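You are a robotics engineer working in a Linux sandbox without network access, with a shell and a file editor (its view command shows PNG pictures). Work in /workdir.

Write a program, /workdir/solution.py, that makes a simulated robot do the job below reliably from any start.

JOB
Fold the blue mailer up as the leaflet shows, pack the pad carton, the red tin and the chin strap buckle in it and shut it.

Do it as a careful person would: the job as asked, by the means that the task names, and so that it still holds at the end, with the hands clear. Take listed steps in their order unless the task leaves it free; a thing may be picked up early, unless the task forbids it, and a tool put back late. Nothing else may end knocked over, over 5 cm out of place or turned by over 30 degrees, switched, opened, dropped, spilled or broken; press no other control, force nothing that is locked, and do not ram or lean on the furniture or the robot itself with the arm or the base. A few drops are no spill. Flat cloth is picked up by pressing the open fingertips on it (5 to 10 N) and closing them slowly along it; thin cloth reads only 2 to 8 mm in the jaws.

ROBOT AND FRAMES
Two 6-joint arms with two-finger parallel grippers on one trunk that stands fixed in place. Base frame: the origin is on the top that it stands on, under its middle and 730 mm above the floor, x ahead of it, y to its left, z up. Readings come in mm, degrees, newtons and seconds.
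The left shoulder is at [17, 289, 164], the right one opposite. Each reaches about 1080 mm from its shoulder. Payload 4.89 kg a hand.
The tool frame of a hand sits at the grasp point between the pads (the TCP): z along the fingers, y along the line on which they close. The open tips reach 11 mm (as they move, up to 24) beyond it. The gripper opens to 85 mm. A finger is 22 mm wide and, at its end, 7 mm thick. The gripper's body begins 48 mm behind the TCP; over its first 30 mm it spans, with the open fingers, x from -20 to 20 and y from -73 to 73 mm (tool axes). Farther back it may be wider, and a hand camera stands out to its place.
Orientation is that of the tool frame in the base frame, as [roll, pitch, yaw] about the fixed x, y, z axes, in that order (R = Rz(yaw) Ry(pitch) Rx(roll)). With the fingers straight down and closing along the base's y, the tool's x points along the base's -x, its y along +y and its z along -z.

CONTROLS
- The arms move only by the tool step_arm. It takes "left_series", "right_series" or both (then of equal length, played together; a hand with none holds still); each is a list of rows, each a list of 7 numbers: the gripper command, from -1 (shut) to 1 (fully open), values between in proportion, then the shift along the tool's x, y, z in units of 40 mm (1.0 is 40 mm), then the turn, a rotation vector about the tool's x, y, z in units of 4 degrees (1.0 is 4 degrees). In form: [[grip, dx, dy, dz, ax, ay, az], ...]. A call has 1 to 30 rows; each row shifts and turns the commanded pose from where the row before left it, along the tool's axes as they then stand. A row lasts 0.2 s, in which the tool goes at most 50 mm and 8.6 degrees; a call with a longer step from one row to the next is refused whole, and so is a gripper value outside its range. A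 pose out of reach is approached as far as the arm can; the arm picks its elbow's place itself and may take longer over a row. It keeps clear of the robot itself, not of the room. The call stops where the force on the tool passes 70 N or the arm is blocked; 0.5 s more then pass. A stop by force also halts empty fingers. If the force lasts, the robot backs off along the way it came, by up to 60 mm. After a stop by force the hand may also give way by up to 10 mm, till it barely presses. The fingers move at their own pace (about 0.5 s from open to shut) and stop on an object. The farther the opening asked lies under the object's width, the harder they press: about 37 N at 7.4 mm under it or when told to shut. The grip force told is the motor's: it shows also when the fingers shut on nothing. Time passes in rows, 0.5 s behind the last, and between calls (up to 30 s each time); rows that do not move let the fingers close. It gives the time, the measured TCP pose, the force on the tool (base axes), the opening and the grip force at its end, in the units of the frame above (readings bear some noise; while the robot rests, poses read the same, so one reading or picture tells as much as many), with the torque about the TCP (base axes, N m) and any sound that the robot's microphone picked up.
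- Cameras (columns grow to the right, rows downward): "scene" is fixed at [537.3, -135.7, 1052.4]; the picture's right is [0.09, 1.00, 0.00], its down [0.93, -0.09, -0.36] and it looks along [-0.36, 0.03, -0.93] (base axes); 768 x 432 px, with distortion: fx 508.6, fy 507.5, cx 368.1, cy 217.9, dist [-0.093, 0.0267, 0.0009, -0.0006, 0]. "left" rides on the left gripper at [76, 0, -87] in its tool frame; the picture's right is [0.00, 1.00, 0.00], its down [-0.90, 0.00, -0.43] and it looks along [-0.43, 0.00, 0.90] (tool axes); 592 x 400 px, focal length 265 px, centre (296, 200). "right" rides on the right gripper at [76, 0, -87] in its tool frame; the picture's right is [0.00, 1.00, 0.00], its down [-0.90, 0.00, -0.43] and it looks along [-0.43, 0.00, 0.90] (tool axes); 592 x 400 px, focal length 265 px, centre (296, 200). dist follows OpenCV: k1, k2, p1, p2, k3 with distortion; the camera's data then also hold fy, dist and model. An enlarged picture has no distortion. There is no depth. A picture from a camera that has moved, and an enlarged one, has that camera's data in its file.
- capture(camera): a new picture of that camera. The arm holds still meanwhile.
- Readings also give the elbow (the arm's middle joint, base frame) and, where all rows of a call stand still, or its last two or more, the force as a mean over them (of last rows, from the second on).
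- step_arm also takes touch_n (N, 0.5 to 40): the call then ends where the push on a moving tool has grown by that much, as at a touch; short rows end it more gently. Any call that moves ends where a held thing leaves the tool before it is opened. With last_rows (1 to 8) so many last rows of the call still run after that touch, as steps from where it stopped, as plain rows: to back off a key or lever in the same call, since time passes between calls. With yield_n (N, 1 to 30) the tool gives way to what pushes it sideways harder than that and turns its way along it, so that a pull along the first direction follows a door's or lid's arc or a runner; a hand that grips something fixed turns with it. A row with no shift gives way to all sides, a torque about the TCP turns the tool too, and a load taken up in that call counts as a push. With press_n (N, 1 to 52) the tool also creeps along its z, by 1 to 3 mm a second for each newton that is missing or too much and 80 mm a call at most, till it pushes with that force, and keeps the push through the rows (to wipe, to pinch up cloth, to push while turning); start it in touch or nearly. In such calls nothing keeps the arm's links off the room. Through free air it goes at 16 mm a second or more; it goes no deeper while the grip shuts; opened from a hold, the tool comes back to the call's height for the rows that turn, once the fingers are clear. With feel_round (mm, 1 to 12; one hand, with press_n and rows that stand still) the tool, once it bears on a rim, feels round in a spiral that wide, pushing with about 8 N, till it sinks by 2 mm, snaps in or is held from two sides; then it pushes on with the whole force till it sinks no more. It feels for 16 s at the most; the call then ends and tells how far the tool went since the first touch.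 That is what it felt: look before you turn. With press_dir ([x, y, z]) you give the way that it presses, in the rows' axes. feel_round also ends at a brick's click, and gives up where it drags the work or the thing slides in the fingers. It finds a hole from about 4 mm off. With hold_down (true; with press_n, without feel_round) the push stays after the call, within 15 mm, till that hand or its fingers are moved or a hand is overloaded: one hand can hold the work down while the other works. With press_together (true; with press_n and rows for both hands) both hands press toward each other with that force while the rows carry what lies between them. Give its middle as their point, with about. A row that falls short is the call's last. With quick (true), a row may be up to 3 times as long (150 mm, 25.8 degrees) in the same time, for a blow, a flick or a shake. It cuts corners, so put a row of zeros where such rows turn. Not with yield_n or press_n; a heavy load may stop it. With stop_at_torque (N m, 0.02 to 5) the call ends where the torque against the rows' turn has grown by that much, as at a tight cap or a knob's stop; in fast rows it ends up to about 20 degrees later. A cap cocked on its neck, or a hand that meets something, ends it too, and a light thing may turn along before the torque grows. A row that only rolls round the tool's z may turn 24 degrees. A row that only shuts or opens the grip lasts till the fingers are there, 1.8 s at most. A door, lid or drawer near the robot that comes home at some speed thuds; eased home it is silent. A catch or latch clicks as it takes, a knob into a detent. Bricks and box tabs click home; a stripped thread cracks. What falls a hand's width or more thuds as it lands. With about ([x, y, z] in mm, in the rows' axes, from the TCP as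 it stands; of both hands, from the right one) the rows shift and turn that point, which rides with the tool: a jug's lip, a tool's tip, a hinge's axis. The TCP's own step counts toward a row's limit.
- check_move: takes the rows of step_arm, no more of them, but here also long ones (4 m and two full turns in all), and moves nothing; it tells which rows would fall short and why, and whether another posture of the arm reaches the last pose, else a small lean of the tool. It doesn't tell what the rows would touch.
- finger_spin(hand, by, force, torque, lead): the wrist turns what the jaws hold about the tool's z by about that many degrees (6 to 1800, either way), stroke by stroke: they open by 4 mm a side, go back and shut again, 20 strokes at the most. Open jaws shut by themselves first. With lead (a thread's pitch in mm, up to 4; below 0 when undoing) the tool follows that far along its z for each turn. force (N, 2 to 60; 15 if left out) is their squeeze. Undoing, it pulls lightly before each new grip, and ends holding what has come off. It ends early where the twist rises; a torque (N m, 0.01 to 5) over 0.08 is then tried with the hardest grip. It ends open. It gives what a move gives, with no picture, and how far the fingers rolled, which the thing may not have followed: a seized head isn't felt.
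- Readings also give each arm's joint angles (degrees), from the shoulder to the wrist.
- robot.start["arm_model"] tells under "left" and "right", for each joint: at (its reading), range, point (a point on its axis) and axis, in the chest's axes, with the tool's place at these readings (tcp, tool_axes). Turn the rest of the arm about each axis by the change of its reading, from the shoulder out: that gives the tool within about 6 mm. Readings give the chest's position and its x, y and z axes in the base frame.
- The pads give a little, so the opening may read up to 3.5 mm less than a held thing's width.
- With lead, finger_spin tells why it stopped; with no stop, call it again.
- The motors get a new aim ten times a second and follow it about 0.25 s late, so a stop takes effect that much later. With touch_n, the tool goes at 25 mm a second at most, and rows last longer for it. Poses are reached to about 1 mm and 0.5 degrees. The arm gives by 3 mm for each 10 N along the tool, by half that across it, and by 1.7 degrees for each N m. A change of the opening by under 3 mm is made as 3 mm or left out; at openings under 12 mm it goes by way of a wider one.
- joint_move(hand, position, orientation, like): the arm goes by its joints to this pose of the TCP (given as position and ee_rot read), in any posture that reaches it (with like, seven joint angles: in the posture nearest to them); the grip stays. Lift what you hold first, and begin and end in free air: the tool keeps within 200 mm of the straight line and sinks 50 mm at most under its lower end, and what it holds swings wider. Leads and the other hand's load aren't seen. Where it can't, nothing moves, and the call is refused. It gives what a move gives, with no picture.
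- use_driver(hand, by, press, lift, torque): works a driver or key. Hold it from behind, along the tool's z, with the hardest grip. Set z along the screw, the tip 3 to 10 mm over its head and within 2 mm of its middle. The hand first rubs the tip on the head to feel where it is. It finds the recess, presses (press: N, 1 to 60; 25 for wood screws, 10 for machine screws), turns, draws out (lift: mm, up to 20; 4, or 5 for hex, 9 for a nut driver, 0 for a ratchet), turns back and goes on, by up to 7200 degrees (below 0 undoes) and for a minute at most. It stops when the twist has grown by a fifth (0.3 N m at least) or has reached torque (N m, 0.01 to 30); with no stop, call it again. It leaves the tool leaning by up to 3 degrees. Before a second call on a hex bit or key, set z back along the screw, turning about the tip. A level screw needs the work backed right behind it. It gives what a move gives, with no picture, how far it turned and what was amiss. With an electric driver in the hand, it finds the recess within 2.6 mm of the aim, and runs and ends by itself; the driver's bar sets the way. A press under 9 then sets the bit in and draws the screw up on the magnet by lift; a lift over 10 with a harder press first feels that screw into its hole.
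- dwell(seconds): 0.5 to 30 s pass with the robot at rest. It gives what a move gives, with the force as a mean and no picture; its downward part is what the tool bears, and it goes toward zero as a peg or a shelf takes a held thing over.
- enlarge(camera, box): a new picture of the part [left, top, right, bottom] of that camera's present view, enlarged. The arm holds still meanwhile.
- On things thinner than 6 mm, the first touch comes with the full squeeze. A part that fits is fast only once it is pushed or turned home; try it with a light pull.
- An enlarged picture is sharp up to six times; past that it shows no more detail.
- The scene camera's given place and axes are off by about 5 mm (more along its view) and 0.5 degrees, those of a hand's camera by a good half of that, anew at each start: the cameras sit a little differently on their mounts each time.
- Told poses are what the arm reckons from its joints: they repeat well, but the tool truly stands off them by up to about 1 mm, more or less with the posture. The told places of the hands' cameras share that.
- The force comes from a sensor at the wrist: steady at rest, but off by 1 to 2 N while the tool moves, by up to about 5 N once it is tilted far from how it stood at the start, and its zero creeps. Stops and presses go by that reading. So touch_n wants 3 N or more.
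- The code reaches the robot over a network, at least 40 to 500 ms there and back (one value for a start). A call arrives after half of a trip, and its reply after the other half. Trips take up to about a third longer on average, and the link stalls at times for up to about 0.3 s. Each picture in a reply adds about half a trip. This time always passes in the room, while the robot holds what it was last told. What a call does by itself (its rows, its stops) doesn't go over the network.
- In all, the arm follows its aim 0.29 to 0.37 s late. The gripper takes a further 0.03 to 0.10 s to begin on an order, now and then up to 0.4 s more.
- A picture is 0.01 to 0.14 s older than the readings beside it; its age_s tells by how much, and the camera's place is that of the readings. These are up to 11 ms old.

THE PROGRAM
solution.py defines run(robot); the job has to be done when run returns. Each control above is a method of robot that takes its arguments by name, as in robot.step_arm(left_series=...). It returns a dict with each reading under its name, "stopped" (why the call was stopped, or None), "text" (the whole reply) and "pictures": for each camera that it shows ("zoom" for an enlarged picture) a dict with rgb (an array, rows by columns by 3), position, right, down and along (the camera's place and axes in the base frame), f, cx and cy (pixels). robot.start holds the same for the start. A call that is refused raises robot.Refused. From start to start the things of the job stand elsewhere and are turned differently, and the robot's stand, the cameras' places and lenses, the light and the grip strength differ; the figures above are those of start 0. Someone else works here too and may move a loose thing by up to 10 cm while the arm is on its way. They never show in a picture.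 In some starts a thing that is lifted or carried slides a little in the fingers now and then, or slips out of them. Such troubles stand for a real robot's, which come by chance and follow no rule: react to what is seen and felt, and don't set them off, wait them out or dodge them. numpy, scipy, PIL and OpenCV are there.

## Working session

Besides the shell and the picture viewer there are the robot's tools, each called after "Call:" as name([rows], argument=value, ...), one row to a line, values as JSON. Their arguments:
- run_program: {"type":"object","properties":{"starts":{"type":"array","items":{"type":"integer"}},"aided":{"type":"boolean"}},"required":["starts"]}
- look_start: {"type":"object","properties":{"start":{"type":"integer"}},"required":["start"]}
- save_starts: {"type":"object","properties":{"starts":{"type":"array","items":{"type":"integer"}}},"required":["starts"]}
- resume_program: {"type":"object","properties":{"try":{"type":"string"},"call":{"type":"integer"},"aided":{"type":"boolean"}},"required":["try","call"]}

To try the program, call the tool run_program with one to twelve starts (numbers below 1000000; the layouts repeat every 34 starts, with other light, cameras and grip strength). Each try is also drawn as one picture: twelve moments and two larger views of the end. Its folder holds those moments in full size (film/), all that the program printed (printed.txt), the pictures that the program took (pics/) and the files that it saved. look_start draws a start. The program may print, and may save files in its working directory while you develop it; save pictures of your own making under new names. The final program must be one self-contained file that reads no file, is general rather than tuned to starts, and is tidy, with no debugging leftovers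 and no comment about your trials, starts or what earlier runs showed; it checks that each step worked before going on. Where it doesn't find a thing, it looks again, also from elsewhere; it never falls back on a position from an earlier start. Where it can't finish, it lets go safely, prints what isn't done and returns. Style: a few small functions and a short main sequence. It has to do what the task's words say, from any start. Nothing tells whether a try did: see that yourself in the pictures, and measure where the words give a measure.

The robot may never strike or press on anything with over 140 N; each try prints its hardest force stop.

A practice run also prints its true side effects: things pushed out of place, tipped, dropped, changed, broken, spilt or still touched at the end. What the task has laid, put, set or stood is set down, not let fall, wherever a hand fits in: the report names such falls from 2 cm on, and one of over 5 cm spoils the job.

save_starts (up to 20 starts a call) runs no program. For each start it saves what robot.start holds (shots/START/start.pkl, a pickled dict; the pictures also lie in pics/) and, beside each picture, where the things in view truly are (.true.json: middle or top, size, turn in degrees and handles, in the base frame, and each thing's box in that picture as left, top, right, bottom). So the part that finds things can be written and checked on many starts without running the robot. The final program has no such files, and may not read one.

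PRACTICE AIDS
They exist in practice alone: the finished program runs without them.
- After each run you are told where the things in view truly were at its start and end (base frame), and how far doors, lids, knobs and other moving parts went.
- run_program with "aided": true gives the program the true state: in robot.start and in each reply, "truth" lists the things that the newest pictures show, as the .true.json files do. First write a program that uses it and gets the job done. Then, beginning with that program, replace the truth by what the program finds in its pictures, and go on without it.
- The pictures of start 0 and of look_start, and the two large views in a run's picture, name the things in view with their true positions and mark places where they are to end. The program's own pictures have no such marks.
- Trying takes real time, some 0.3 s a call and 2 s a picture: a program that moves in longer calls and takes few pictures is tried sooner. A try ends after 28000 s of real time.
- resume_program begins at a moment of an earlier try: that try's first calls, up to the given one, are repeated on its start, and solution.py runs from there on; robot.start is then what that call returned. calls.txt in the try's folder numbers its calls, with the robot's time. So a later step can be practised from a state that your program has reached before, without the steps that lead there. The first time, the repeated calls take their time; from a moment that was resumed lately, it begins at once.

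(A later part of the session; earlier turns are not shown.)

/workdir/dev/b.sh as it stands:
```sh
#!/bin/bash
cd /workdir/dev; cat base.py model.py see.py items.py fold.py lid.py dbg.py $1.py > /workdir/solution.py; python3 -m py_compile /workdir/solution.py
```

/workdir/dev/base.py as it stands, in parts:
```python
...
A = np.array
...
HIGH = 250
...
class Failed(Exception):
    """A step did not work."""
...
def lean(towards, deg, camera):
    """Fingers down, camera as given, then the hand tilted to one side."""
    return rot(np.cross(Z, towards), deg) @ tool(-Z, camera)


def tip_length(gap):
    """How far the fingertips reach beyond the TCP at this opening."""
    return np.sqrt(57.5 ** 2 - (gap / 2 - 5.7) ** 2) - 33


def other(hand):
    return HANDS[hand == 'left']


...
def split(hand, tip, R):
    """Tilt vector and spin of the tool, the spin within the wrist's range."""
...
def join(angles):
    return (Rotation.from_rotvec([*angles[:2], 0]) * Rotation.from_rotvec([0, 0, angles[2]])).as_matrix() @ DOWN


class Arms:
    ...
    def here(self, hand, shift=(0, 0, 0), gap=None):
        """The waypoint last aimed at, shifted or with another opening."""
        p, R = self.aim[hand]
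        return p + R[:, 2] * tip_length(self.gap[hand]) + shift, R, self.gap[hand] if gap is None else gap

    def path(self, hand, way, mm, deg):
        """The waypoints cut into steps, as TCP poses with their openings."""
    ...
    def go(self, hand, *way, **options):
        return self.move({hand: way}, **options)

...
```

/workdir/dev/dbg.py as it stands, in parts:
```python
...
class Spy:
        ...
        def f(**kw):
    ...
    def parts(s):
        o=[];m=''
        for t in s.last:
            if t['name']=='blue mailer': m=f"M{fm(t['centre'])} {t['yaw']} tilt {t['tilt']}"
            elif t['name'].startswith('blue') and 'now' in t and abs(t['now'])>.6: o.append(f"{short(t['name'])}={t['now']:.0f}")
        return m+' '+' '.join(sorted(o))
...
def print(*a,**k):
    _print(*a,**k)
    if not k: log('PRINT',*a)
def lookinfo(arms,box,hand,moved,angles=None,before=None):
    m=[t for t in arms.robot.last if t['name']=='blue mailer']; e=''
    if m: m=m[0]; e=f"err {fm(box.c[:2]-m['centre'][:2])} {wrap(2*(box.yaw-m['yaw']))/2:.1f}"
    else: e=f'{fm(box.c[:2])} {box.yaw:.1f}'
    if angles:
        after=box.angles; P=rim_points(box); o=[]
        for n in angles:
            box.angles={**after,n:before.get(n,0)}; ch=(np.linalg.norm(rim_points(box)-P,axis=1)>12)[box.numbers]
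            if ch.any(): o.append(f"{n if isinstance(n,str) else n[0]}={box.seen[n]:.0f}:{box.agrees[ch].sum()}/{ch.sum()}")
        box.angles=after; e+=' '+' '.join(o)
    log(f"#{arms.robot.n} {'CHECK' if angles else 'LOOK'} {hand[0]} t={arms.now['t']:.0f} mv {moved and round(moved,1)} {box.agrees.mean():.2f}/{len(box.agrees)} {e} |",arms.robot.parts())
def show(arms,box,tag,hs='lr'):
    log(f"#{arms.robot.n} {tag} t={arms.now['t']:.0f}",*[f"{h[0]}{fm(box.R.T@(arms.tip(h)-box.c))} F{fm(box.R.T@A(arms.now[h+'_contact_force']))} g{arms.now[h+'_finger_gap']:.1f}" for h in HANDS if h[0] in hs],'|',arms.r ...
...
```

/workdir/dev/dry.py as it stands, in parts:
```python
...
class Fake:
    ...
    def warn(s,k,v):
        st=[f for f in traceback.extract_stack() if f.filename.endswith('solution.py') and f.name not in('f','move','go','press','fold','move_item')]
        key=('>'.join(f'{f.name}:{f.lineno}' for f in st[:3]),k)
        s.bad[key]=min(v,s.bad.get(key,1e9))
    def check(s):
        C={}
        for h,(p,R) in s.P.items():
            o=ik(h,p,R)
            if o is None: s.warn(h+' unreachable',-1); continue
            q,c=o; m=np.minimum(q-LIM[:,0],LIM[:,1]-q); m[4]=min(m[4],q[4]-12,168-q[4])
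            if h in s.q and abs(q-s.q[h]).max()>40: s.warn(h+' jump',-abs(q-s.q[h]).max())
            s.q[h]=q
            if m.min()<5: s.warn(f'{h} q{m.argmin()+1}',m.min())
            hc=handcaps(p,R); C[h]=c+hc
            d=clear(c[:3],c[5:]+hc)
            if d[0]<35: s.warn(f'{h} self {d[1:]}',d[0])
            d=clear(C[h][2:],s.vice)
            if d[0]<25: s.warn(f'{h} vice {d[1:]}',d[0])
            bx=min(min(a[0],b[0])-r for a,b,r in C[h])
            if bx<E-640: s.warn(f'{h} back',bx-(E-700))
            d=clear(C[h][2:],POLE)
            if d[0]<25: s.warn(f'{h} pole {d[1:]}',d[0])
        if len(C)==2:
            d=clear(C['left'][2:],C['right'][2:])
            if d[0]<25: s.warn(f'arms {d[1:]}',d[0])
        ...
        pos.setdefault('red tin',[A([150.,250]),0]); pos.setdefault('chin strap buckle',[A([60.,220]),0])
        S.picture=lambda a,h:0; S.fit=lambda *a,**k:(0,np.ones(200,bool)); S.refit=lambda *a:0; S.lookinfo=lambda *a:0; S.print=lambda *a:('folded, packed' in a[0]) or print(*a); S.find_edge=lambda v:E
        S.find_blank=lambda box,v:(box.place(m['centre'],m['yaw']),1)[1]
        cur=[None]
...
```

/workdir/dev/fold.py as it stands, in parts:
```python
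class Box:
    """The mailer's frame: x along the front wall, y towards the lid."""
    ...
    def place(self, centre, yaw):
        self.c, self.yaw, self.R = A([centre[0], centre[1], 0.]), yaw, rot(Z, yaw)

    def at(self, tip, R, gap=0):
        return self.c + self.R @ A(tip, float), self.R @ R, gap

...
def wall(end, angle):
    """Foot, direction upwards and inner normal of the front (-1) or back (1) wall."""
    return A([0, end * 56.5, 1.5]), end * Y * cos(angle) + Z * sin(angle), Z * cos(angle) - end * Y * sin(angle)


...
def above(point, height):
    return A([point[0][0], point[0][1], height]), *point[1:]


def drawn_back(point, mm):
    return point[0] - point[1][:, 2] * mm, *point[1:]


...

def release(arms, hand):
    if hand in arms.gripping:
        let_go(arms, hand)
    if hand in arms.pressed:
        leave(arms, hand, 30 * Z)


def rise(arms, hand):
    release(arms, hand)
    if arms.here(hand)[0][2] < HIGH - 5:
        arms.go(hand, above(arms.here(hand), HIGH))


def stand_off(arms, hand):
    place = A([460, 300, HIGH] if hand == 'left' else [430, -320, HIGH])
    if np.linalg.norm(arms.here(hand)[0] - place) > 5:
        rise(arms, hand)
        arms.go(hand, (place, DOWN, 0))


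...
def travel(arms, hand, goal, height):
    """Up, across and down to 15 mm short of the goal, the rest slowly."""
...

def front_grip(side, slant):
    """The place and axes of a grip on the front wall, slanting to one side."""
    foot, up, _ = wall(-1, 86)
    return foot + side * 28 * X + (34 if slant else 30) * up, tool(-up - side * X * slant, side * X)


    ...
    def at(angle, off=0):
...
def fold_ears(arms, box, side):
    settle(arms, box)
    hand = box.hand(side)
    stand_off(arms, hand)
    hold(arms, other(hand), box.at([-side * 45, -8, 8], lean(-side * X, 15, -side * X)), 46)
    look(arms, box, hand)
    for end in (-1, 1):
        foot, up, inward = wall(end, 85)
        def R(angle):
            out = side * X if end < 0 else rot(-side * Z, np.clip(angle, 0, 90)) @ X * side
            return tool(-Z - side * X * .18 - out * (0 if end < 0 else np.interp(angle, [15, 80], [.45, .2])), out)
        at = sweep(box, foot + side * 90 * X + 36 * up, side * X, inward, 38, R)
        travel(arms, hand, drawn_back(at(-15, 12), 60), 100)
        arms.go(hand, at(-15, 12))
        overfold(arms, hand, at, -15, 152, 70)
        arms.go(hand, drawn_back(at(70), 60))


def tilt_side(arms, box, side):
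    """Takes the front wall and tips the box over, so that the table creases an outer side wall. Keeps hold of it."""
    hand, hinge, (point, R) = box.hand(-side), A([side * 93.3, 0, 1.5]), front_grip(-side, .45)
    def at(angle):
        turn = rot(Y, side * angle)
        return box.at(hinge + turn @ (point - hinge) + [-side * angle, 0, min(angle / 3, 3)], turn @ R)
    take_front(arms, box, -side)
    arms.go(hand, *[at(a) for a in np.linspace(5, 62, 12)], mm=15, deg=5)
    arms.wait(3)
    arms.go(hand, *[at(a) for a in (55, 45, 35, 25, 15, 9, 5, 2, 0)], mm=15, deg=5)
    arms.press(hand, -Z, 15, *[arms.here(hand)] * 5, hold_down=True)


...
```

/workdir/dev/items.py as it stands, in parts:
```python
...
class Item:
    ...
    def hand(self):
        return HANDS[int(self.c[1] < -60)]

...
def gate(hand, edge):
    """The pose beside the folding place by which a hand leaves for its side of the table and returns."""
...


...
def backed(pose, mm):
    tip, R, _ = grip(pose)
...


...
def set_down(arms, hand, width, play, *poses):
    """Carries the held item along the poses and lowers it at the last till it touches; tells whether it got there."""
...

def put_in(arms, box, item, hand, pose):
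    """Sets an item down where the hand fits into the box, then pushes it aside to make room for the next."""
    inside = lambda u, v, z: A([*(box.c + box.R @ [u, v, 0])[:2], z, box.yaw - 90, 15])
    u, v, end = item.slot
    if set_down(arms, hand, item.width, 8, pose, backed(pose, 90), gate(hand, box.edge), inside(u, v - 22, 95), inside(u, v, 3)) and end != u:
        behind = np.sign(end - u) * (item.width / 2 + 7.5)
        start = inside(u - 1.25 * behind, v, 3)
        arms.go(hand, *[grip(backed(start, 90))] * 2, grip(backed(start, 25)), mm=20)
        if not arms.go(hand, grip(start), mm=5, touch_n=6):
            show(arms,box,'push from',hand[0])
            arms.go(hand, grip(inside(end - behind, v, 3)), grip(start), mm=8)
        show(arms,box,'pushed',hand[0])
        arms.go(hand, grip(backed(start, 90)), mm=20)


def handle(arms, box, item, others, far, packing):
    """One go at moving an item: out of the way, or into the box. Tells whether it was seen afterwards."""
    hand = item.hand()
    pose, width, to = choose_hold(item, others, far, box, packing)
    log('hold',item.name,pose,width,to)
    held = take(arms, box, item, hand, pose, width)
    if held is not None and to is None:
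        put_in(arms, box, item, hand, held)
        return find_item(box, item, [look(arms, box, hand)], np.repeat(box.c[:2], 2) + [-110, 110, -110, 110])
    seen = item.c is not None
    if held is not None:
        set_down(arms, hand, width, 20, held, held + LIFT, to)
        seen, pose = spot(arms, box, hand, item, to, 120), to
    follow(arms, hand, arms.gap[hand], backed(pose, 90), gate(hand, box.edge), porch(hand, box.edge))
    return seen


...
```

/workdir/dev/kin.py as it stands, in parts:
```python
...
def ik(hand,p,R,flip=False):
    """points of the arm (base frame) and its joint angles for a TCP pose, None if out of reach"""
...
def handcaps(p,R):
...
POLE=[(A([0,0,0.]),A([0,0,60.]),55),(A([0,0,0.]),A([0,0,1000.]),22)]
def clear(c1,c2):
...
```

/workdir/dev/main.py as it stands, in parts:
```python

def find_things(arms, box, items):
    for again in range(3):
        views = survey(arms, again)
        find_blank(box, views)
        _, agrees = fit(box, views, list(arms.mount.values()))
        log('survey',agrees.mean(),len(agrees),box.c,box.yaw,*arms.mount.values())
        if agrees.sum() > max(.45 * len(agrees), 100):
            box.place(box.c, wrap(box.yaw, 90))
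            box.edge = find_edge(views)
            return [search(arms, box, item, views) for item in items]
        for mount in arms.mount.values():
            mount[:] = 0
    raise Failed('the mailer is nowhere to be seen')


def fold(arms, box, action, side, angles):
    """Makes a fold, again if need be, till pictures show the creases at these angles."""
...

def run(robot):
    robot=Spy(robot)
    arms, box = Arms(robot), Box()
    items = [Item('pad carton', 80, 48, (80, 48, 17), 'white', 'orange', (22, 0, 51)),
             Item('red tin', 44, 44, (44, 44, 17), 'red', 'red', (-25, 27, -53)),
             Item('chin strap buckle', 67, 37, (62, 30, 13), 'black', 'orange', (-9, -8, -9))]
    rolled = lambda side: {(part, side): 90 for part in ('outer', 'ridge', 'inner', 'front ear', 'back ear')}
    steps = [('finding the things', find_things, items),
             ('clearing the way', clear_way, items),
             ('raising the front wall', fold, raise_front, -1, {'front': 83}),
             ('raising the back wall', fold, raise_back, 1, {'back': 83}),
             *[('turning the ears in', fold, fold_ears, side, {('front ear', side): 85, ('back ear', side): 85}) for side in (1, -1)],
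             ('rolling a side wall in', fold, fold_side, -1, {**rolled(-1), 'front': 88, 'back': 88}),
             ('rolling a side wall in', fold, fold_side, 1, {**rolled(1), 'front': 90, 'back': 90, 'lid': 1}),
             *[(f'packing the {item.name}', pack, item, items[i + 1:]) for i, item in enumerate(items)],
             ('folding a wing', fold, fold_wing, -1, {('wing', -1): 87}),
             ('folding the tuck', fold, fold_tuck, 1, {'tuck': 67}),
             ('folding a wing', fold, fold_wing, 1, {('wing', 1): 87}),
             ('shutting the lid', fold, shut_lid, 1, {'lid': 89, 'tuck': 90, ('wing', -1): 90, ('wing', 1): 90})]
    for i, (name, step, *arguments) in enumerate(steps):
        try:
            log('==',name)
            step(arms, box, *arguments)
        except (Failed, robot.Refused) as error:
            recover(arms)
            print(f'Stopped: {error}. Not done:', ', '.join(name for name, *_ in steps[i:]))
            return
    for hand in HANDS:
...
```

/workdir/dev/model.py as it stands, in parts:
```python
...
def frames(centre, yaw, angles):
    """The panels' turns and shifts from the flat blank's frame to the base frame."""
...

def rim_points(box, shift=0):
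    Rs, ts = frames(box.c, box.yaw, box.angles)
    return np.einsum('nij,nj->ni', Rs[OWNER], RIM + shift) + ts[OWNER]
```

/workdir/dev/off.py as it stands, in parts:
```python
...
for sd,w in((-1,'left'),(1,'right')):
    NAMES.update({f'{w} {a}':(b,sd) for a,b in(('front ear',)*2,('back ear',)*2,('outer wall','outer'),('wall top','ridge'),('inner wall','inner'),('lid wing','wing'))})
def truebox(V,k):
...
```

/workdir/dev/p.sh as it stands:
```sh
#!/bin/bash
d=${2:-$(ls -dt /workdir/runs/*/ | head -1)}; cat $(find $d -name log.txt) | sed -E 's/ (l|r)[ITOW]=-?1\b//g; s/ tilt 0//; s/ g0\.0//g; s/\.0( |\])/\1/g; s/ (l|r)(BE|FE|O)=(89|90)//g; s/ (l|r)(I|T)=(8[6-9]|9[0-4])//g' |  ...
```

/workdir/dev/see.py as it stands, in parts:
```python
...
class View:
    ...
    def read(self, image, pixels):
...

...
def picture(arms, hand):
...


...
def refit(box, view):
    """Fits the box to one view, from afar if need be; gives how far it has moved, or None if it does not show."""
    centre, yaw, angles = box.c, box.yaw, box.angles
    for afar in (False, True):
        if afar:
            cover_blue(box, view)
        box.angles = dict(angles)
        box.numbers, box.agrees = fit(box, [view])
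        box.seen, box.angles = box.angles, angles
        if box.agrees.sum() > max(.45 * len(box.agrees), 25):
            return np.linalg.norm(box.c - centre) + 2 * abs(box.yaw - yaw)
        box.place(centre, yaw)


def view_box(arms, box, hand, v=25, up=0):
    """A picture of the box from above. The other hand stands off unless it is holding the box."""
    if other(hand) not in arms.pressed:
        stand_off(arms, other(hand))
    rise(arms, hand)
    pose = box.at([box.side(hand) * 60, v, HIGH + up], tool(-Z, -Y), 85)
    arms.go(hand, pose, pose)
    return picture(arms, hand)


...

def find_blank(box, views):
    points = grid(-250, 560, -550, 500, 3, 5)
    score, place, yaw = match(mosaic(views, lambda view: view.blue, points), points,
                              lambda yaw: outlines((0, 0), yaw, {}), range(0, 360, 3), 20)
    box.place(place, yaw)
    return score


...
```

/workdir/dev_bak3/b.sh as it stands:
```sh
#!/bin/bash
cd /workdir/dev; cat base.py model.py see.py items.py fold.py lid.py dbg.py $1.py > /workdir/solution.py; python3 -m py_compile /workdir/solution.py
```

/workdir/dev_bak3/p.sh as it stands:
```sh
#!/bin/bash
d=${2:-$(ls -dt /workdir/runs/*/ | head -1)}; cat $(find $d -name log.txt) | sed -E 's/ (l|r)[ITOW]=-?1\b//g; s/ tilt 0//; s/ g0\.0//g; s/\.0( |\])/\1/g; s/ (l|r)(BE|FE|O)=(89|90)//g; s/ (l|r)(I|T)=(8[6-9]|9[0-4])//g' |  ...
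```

View /workdir/tmp/a.png

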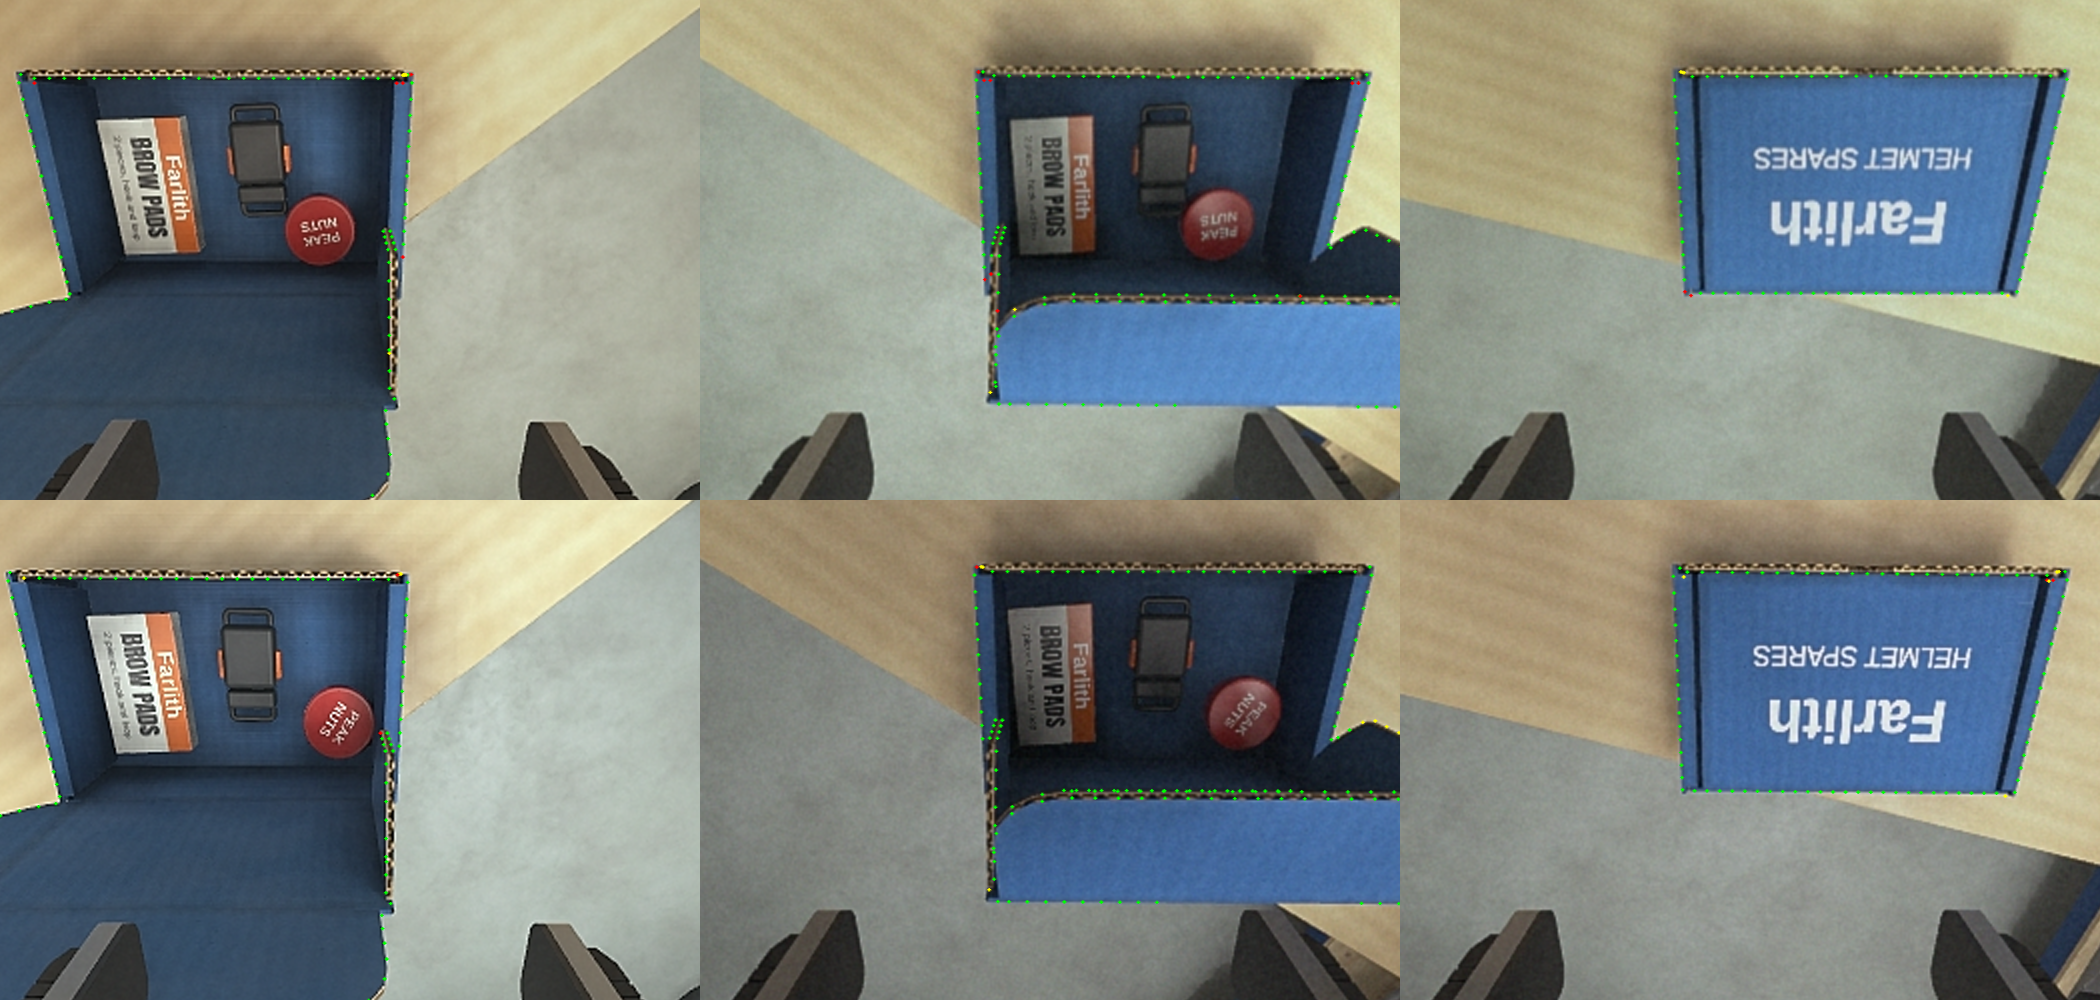

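```bash
cd /workdir; python3 - <<'E'
p='/workdir/dev/dry.py'; s=open(p).read()
s=s.replace('''            d=clear(C[h][2:],POLE)''','''            if getattr(s,'box',None) is not None and s.box.angles.get('back'):
                P=s.S.rim_points(s.box)[::2]; P=P[P[:,2]>40]
                for j in (4,5,6,7,8,10,11):
                    a,b,r=C[h][j]; v=b-a; u=np.clip((P-a)@v/(v@v),0,1)[:,None]; dd=np.linalg.norm(P-a-u*v,axis=1).min()-r
                    if dd<8: s.warn(f'{h} box{j}',dd)
            d=clear(C[h][2:],POLE)''')
s=s.replace("S.find_blank=lambda box,v:(box.place(m['centre'],m['yaw']),1)[1]","S.find_blank=lambda box,v:(box.place(m['centre'],m['yaw']),setattr(f,'box',box))[1]; f.S=S")
s=s.replace("S.refit=lambda *a:0;","S.refit=lambda *a:0; S.stands=lambda *a:True;")
open(p,'w').write(s)
E
python3 dev/dry.py 0 2 | grep "box\|start"
```

```text
start 0 t 928 calls 377
   left box11 3 run:1276>fold_side:1082>press_ridge:1063
   right box8 -4 run:1276>fold_side:1079>raise_side:1041
   right box11 -9 run:1276>fold_side:1082>press_ridge:1063
   right box11 2 run:1276>folded:446>stand_off:861
   left box11 -3 run:1276>pack:786>handle:747
   right box7 -19 run:1276>fold_wing:1124>present:1097
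   right box8 -16 run:1276>fold_wing:1126
   right box10 -13 run:1276>fold_wing:1124>present:1097
   left box8 -16 run:1276>fold_wing:1126
   left box7 -6 run:1276>fold_wing:1126
   left box8 -17 run:1276>fold_tuck:1107>present:1097
   left box7 -34 run:1276>fold_tuck:1107>present:1097
   left box11 5 run:1276>fold_tuck:1107>present:1097
   right box8 -3 run:1276>fold_tuck:1111
   left box8 6 run:1276>folded:446>stand_off:861
   left box8 3 run:1276>shut_lid:1140>turn_box:916
   right box8 -14 run:1276>shut_lid:1150
   right box7 4 run:1276>shut_lid:1150
start 2 t 917 calls 369
   left box11 3 run:1276>fold_side:1082>press_ridge:1063
   right box8 -4 run:1276>fold_side:1079>raise_side:1041
   right box11 -9 run:1276>fold_side:1082>press_ridge:1063
   right box11 2 run:1276>folded:446>stand_off:861
   left box11 -3 run:1276>pack:786>handle:747
   right box7 -19 run:1276>fold_wing:1124>present:1097
   right box8 -16 run:1276>fold_wing:1126
   right box10 -13 run:1276>fold_wing:1124>present:1097
   left box8 -16 run:1276>fold_wing:1126
   left box7 -6 run:1276>fold_wing:1126
   left box8 -17 run:1276>fold_tuck:1107>present:1097
   left box7 -34 run:1276>fold_tuck:1107>present:1097
   left box11 5 run:1276>fold_tuck:1107>present:1097
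   right box8 -3 run:1276>fold_tuck:1111
   left box8 6 run:1276>folded:446>stand_off:861
   left box8 3 run:1276>shut_lid:1140>turn_box:916
   right box8 -14 run:1276>shut_lid:1150
   right box7 4 run:1276>shut_lid:1150
```

```bash
cd /workdir; cat > tmp/g9.py <<'E'
import sys; sys.path[:0]=['/workdir/dev']
from off import *
from kin import ik,handcaps
box=Box(); box.edge=350; box.place((276,-62),-71); box.angles={'front':90,'back':89,**{(p,s):90 for p in('outer','ridge','inner','front ear','back ear') for s in(-1,1)}}
P=rim_points(box); 
def rep(h,u,v,z,R,tag=''):
    tip,R,_=box.at([u,v,z],R); p=tip-R[:,2]*tip_length(0); q,c=ik(h,p,R); o=[]
    for j,(a,b,r) in list(enumerate(c+handcaps(p,R)))[4:]:
        w=b-a; t=np.clip((P-a)@w/(w@w),0,1)[:,None]; d=np.linalg.norm(P-a-t*w,axis=1)-r
        if d.min()<25 and j!=9: o.append(f"{j}:{d.min():.0f}@{np.round(box.R.T@(P[d.argmin()]-box.c))}")
    print(tag,h,u,v,z,np.round(q),*o)
R=lean(-Y,15,-Y)
rep('left',12,27,10,R); rep('left',-25,27,8,R); rep('left',-9,-8,7,R); rep('right',-17,0,10,R); rep('right',22,0,7,R)
for k in(.4,.7,1):
    R=lean(-Y-k*X,15*np.hypot(1,k),-Y); rep('left',12,27,12,R,k); rep('left',-24,27,12,R,k)
E
python3 tmp/g9.py; dev/p.sh 170 runs/045_start35 | grep -A9 "set .*44\.[0-9]$" | tail -12;  dev/p.sh 170 runs/045_start53 | grep -A7 "set .*44\.[0-9]$" | tail -9
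```

```text
 left 12 27 10 [ 56.  23. 116. 143. 104.  75.] 4:15@[-71.  59. 224.] 5:16@[-71.  59. 224.] 8:22@[86.  0. 66.] 11:5@[ 11.  58. 174.]
 left -25 27 8 [ 55.  19. 122. 146. 104.  73.] 8:14@[-86.   0.  66.] 10:24@[-22. -58.  64.] 11:5@[-25.  58. 174.]
 left -9 -8 7 [ 59.  21. 120. 144. 105.  78.] 8:20@[-43. -55.  64.]
 right -17 0 10 [ 47.   9. 142. 163.  97.  27.] 8:19@[-86. -22.  66.]
 right 22 0 7 [ 41.   6. 146. 166.  96.  21.] 8:14@[ 86. -22.  66.]
0.4 left 12 27 12 [ 55.  21. 121. 152. 103.  73.] 11:4@[ -4.  58. 174.]
0.4 left -24 27 12 [ 54.  18. 127. 155. 103.  72.] 8:10@[-86.   7.  66.] 11:4@[-39.  58. 174.]
0.7 left 12 27 12 [ 54.  21. 124. 160. 101.  72.] 8:22@[-85.   7.  65.] 11:5@[-18.  58. 174.]
0.7 left -24 27 12 [ 53.  17. 130. 162. 101.  71.] 8:5@[-86.   7.  66.] 11:4@[-53.  58. 174.]
1 left 12 27 12 [ 54.  21. 128. 167. 100.  71.] 8:14@[-85.   7.  65.] 10:24@[-14. -58.  64.] 11:5@[-29.  58. 174.]
1 left -24 27 12 [ 52.  17. 133. 170.  99.  70.] 8:-0@[-93.   7.  66.] 10:24@[-50. -58.  64.] 11:5@[-64.  58. 174.]
  MOVED 262 red tin [293.0, -29.0, 41] -47 -> [293.0, -29.0, 29] -47 0
  MOVED 263 red tin [293.0, -29.0, 29] -47 -> [293.0, -29.0, 13] -47 0
   set [293.3 -29.4   8.8] 44.0
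  MOVED 267 blue mailer [276.0, -62.0, 2] -71 -> [282.0, -72.0, 2] -72 0
  MOVED 267 pad carton [294.0, -109.0, 12] 25 -> [299.0, -118.0, 12] 23 0
#267 push from t=689 l[12.4 26.7 11.1] F[0.2 -0.6 0.8] | M[282 -72 2] -72 B=90 F=89 lT=85 lid=1
  MOVED 268 red tin [298.0, -31.0, 12] -50 -> [290.0, -1.0, 12] -51 0
#268 pushed t=692 l[12.6 26.8 11] F[0 -0.5 1.6] | M[281 -70 2] -72 B=90 F=89 lT=85 lid=1
#272 LOOK l t=697 mv 13.4 0.89/158 err [0.6 0.4] -0.3 | M[281 -70 2] -72 B=90 F=89 lT=85 lid=1
  find red tin 0.64 [292.6  -0.6] 0
   in box at [-62.4  31.5] 72.28526992942182
== packing the chin strap buckle
--
   set [324.8 -85.2   8.2] 44.5
#248 push from t=643 r[-17.2 0.9 11.3] F[0.5 -1.5 -0.2] | M[319 -63 2] -73 B=89 F=89 lid=-1
  MOVED 249 pad carton [322.0, -86.0, 12] -163 -> [332.0, -114.0, 12] -158 0
#249 pushed t=646 r[-17.3 0.8 10.7] F[1.1 -1.5 -1] | M[319 -64 2] -73 B=89 F=89 lid=-1
#253 LOOK r t=651 mv 0.5 0.90/117 err [-0.7 -0.4] 0.2 | M[319 -64 2] -73 B=89 lid=-1
  find pad carton 0.76 [ 332.3 -113.4] 23.5
   in box at [50.9 -1.2] 96.25220528543952
== packing the red tin
```

```bash
cd /workdir; python3 - <<'E'
p='/workdir/tmp/g9.py'; s=open(p).read()
s=s[:s.index('R=lean(-Y,15,-Y)')].replace('d.min()<25','d.min()<45')+'''for k in(0,.4,.6,.8):
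    R=lean(-Y-k*X,15*np.hypot(1,k),-Y); rep('left',11,25,11,R,k)
    R=lean(-Y+k*X,15*np.hypot(1,k),-Y); rep('right',-17,0,11,R,k)
'''
open(p,'w').write(s)
E
python3 tmp/g9.py
```

```text
0 left 11 25 11 [ 56.  22. 116. 143. 104.  75.] 4:16@[-71.  59. 224.] 5:18@[-71.  59. 224.] 7:32@[ 11.  58. 174.] 8:24@[86.  0. 66.] 10:27@[ 14. -58.  64.] 11:6@[ 11.  58. 174.]
0 right -17 0 11 [ 47.   8. 141. 163.  97.  27.] 7:33@[-14. -55.  64.] 8:20@[-86. -22.  66.] 10:43@[-14. -58.  64.] 11:30@[-18.  58. 174.]
0.4 left 11 25 11 [ 55.  21. 121. 152. 103.  73.] 4:34@[-76.  59. 214.] 5:35@[-76.  59. 214.] 7:32@[ -4.  58. 174.] 8:29@[-85.   0.  65.] 10:27@[ -0. -58.  64.] 11:6@[ -4.  58. 174.]
0.4 right -17 0 11 [ 43.   7. 145. 168.  91.  24.] 7:32@[ -7. -55.  64.] 8:24@[ 43. -55.  64.] 10:43@[ -7. -58.  64.] 11:31@[  0.  58. 174.]
0.6 left 11 25 11 [ 55.  21. 123. 157. 102.  73.] 4:43@[-76.  59. 214.] 5:44@[-76.  59. 214.] 7:33@[-11.  58. 174.] 8:24@[-85.   0.  65.] 10:26@[ -7. -58.  64.] 11:7@[-14.  58. 174.]
0.6 right -17 0 11 [ 41.   7. 146. 171.  87.  22.] 7:32@[ -0. -55.  64.] 8:22@[ 43. -55.  64.] 10:43@[ -0. -58.  64.] 11:31@[  7.  58. 174.]
0.8 left 11 25 11 [ 54.  21. 126. 162. 101.  72.] 7:33@[-21.  58. 174.] 8:18@[-85.   0.  65.] 10:25@[ -7. -58.  64.] 11:7@[-21.  58. 174.]
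0.8 right -17 0 11 [ 38.   7. 148. 173.  84.  20.] 7:30@[  7. -55.  64.] 8:21@[ 50. -55.  64.] 10:42@[  7. -58.  64.] 11:31@[ 14.  58. 174.]
```

```bash
cd /workdir; python3 - <<'E'
p='/workdir/dev/items.py'; s=open(p).read()
a=s.index('def put_in'); b=s.index('def handle')
s=s[:a]+'''def push_aside(arms, box, hand, item):
    """Pushes an item towards a side wall, to make room for the next. The lean keeps the wrist off the lid."""
    u, v, end = item.slot
    side, behind = np.sign(end - u), item.width / 2 + 7.5
    at = lambda u, aside: box.at([u, v, 11], lean(aside * side * X - Y, 15 * np.hypot(1, aside), -Y))
    start = at(u - side * (behind + 7), .6)
    arms.go(hand, *[drawn_back(start, mm) for mm in (90, 90, 25)], mm=20)
    if not arms.go(hand, start, mm=5, touch_n=6):
        show(arms,box,'push from',hand[0])
        arms.go(hand, at(end - side * behind, .1), start, mm=8)
    arms.go(hand, drawn_back(start, 90), mm=20)


def put_in(arms, box, item, hand, pose):
    """Sets an item down where the hand fits into the box, then pushes it to its place."""
    inside = lambda u, v, z: A([*(box.c + box.R @ [u, v, 0])[:2], z, box.yaw - 90, 15])
    u, v, end = item.slot
    if set_down(arms, hand, item.width, 8, pose, backed(pose, 90), gate(hand, box.edge), inside(u, v - 22, 95), inside(u, v, 3)) and end != u:
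        push_aside(arms, box, hand, item)


'''+s[b:]
open(p,'w').write(s)

p='/workdir/dev/see.py'; s=open(p).read()
s=s.replace("max(.45 * len(box.agrees), 25)","max(.4 * len(box.agrees), 25)")
a=s.index('def view_box'); b=s.index('def find_blank')
s=s[:a]+'''def view_box(arms, box, hand, v, z, tilt=0):
    """A picture of the box from above. The other hand stands off unless it is holding the box."""
    if other(hand) not in arms.pressed:
        stand_off(arms, other(hand))
    rise(arms, hand)
    pose = box.at([box.side(hand) * 60, v, z], lean(Y, tilt, -Y), 85)
    arms.go(hand, pose, pose)
    return picture(arms, hand)


def look(arms, box, hand):
    """Fits the box anew and gives the picture. Fails if the box is being held in a wrong place."""
    for v, up in ((25, 0), (25, 0), (0, 60), (45, 40), (25, 0)):
        view = view_box(arms, box, hand, v, HIGH + up)
        moved = refit(box, view)
        lookinfo(arms,box,hand,moved)
        if moved is not None and moved < 20:
            return view
        if moved is not None and other(hand) in arms.pressed:
            break
    raise Failed('the mailer is not where it should be')


def stands(box, name):
    """Whether the last fit found a crease at its angle, and the edges of the panels that it carries."""
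    turned = rim_points(box, angles={**box.angles, name: box.angles[name] + 30})
    agrees = box.agrees[np.linalg.norm(turned - rim_points(box), axis=1)[box.numbers] > 10]
    return abs(box.seen[name] - box.angles[name]) < 15 and (len(agrees) < 6 or agrees.mean() > .55)


def folded(arms, box, hand, angles):
    """Whether a picture shows the creases at these angles; if so, the box takes them over."""
    stand_off(arms, other(hand))
    before = box.angles
    for pose in ((110, 200, 35), (90, 220, 25)) if angles.get('lid') == 90 else ((25, HIGH), (45, HIGH + 30)):
        view = view_box(arms, box, hand, *pose)
        box.angles = {**before, **angles}
        moved = refit(box, view)
        lookinfo(arms,box,hand,moved,angles,before)
        if moved is not None and all(stands(box, name) for name in angles):
            return True
        box.angles = before
    look(arms, box, hand)
    return False


'''+s[b:]
open(p,'w').write(s)

p='/workdir/dev/model.py'; s=open(p).read()
s=s.replace('''def rim_points(box, shift=0):
    Rs, ts = frames(box.c, box.yaw, box.angles)''','''def rim_points(box, shift=0, angles=None):
    Rs, ts = frames(box.c, box.yaw, angles or box.angles)''')
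open(p,'w').write(s)

p='/workdir/dev/dbg.py'; s=open(p).read()
s=s.replace("box.angles={**after,n:before.get(n,0)}; ch=(np.linalg.norm(rim_points(box)-P,axis=1)>12)[box.numbers]","box.angles={**after,n:after[n]+30}; ch=(np.linalg.norm(rim_points(box)-P,axis=1)>10)[box.numbers]")
s=s.replace("n if isinstance(n,str) else n[0]}","n if isinstance(n,str) else ''.join(w[0] for w in n[0].split())}")
open(p,'w').write(s)

p='/workdir/dev/fold.py'; s=open(p).read()
s=s.replace('''def front_grip(side, slant):
    """The place and axes of a grip on the front wall, slanting to one side."""
    foot, up, _ = wall(-1, 86)''','''def front_grip(box, side, slant):
    """The place and axes of a grip on the front wall, slanting to one side."""
    foot, up, _ = wall(-1, np.clip(box.angles['front'], 86, 89))''')
s=s.replace("front_grip(side, slant)","front_grip(box, side, slant)").replace("front_grip(-side, .45)","front_grip(box, -side, .45)")
s=s.replace('''        travel(arms, hand, drawn_back(at(-15, 12), 60), 100)
        arms.go(hand, at(-15, 12))''','''        travel(arms, hand, drawn_back(at(-15, 26), 60), 100)
        arms.go(hand, at(-15, 26))''')
open(p,'w').write(s)

p='/workdir/dev/main.py'; s=open(p).read()
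a=s.index("    rolled = lambda"); b=s.index("    for i, (name, step")
s=s[:a]+'''    steps = [('finding the things', find_things, items),
             ('clearing the way', clear_way, items),
             ('raising the front wall', fold, raise_front, -1, {'front': 84, **pair('front ear', -9)}),
             ('raising the back wall', fold, raise_back, 1, {'back': 84, **pair('back ear', -10)}),
             *[('turning ears in', fold, fold_ears, side, {'front': 77, 'back': 77, **parts(EARS, side, 84)}) for side in (1, -1)],
             ('rolling a side wall in', fold, fold_side, -1, {'front': 88, 'back': 88, **parts(EARS + ROLL, -1, 90)}),
             ('rolling a side wall in', fold, fold_side, 1, {'front': 90, 'back': 90, 'lid': -1, **parts(EARS + ROLL, 1, 90)}),
             *[(f'packing the {item.name}', pack, item, items[i + 1:]) for i, item in enumerate(items)],
             ('folding a wing', fold, fold_wing, -1, {('wing', -1): 91}),
             ('folding the tuck', fold, fold_tuck, 1, {'tuck': 67}),
             ('folding a wing', fold, fold_wing, 1, {('wing', 1): 91}),
             ('shutting the lid', fold, shut_lid, 1, {'front': 90, 'lid': 90, 'tuck': 90, **pair('wing', 90)})]
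'''+s[b:]
s=s.replace("(-25, 27, -53)","(-25, 25, -53)")
s=s.replace('''def run(robot):''','''def parts(names, side, angle):
    return {(name, side): angle for name in names}


def pair(name, angle):
    return {(name, side): angle for side in (-1, 1)}


def run(robot):''')
s=s.replace('''def find_things''','''EARS, ROLL = ('front ear', 'back ear'), ('outer', 'ridge', 'inner')


def find_things''',1)
open(p,'w').write(s)
E
cat > dev/q.sh <<'E'
#!/bin/bash
# short report of a run: dev/q.sh 046
for r in /workdir/runs/$1*; do echo "--- $(basename $r)"; /workdir/dev/p.sh 260 $r | grep -E "${2:-PRINT|STOP|NOTE|mv None|in box at.*\[ ?-?[0-9]{1,2}\.[0-9]? +-?[0-9]{1,2}\.|real}" | sed -E 's/; the commanded pose.*//; s/\(the readings are from after the stop\)//' | cut -c1-${3:-170}; done
E
chmod +x dev/q.sh; dev/b.sh main && python3 dev/dry.py 0 2 | grep -v "box[0-9]"
```

```text
start 0 t 933 calls 380
   right back 36 run:1299>fold_ears:1019>travel:898
   left vice 7 run:1299>fold_ears:1020
   left self 30 run:1299>fold_ears:1021>overfold:970
   right back 54 run:1299>fold_side:1086>tilt_side:1031
   right back 49 run:1299>folded:453>stand_off:875
   right back 39 run:1299>pack:799>handle:760
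   right self 31 run:1299>fold_wing:1137>present:1110
start 2 t 921 calls 372
   right back 58 run:1299>clear_way:792>handle:758
   left back 49 run:1299>folded:453>stand_off:875
   right back 50 run:1299>fold_ears:1019>travel:898
   left vice 14 run:1299>fold_ears:1020
   right back 54 run:1299>fold_side:1086>tilt_side:1031
   left back 53 run:1299>fold_side:1092>raise_side:1053
   right back 21 run:1299>folded:453>stand_off:875
   arms 20 run:1299>fold_side:1086>tilt_side:1032
   right back 54 run:1299>pack:799>handle:760
   left back 34 run:1299>pack:799>handle:760
```

```bash
cd /workdir; python3 - <<'E'
p='/workdir/dev/fold.py'; s=open(p).read()
s=s.replace('''    release(arms, hand)
    if arms.here(hand)[0][2] < HIGH - 5:
        arms.go(hand, above(arms.here(hand), HIGH))
''','''    """Goes straight up, clear of the lid, and puts the hand upright."""
    release(arms, hand)
    tip, R, gap = above(arms.here(hand), HIGH)
    if arms.here(hand)[0][2] < HIGH - 5:
        arms.go(hand, (tip, join(split(hand, tip, R) * Z), gap))
''')
s=s.replace('''    for end in (-1, 1):
        foot, up, inward = wall(end, 85)''','''    for end, room in ((-1, 26), (1, 14)):
        foot, up, inward = wall(end, 85)''').replace("at(-15, 26)","at(-15, room)")
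open(p,'w').write(s)
E
dev/b.sh main && python3 dev/dry.py 0 2 | grep -v "box[0-9]"
```

```text
start 0 t 932 calls 378
   right back 36 run:1301>fold_ears:1021>travel:900
   left vice 16 run:1301>fold_ears:1022
   left self 29 run:1301>fold_ears:1023>overfold:972
   right back 54 run:1301>fold_side:1088>tilt_side:1033
   right back 39 run:1301>pack:799>handle:760
   right self 31 run:1301>fold_wing:1139>present:1112
   arms 8 run:1301>folded:453>stand_off:876
start 2 t 920 calls 370
   right back 58 run:1301>clear_way:792>handle:758
   right back 50 run:1301>fold_ears:1021>travel:900
   left vice 24 run:1301>fold_ears:1022
   right back 54 run:1301>fold_side:1088>tilt_side:1033
   left back 53 run:1301>fold_side:1094>raise_side:1055
   arms 20 run:1301>fold_side:1088>tilt_side:1034
   right back 54 run:1301>pack:799>handle:760
   left back 34 run:1301>pack:799>handle:760
   arms 8 run:1301>folded:453>stand_off:876
```

```bash
cd /workdir; python3 - <<'E'
p='/workdir/dev/see.py'; s=open(p).read()
s=s.replace('''    stand_off(arms, other(hand))
    before = box.angles''','''    stand_off(arms, hand)
    stand_off(arms, other(hand))
    before = box.angles''')
open(p,'w').write(s)
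E
dev/b.sh main && python3 dev/dry.py 0 2 | grep -v "box[0-9]"
```

```text
start 0 t 955 calls 388
   right back 36 run:1302>fold_ears:1022>travel:901
   left vice 16 run:1302>fold_ears:1023
   left self 29 run:1302>fold_ears:1024>overfold:973
   right back 54 run:1302>fold_side:1089>tilt_side:1034
   right back 39 run:1302>pack:800>handle:761
   right self 31 run:1302>fold_wing:1140>present:1113
start 2 t 944 calls 380
   right back 58 run:1302>clear_way:793>handle:759
   right back 50 run:1302>fold_ears:1022>travel:901
   left vice 24 run:1302>fold_ears:1023
   right back 54 run:1302>fold_side:1089>tilt_side:1034
   left back 53 run:1302>fold_side:1095>raise_side:1056
   arms 20 run:1302>fold_side:1089>tilt_side:1035
   right back 54 run:1302>pack:800>handle:761
   left back 34 run:1302>pack:800>handle:761
```

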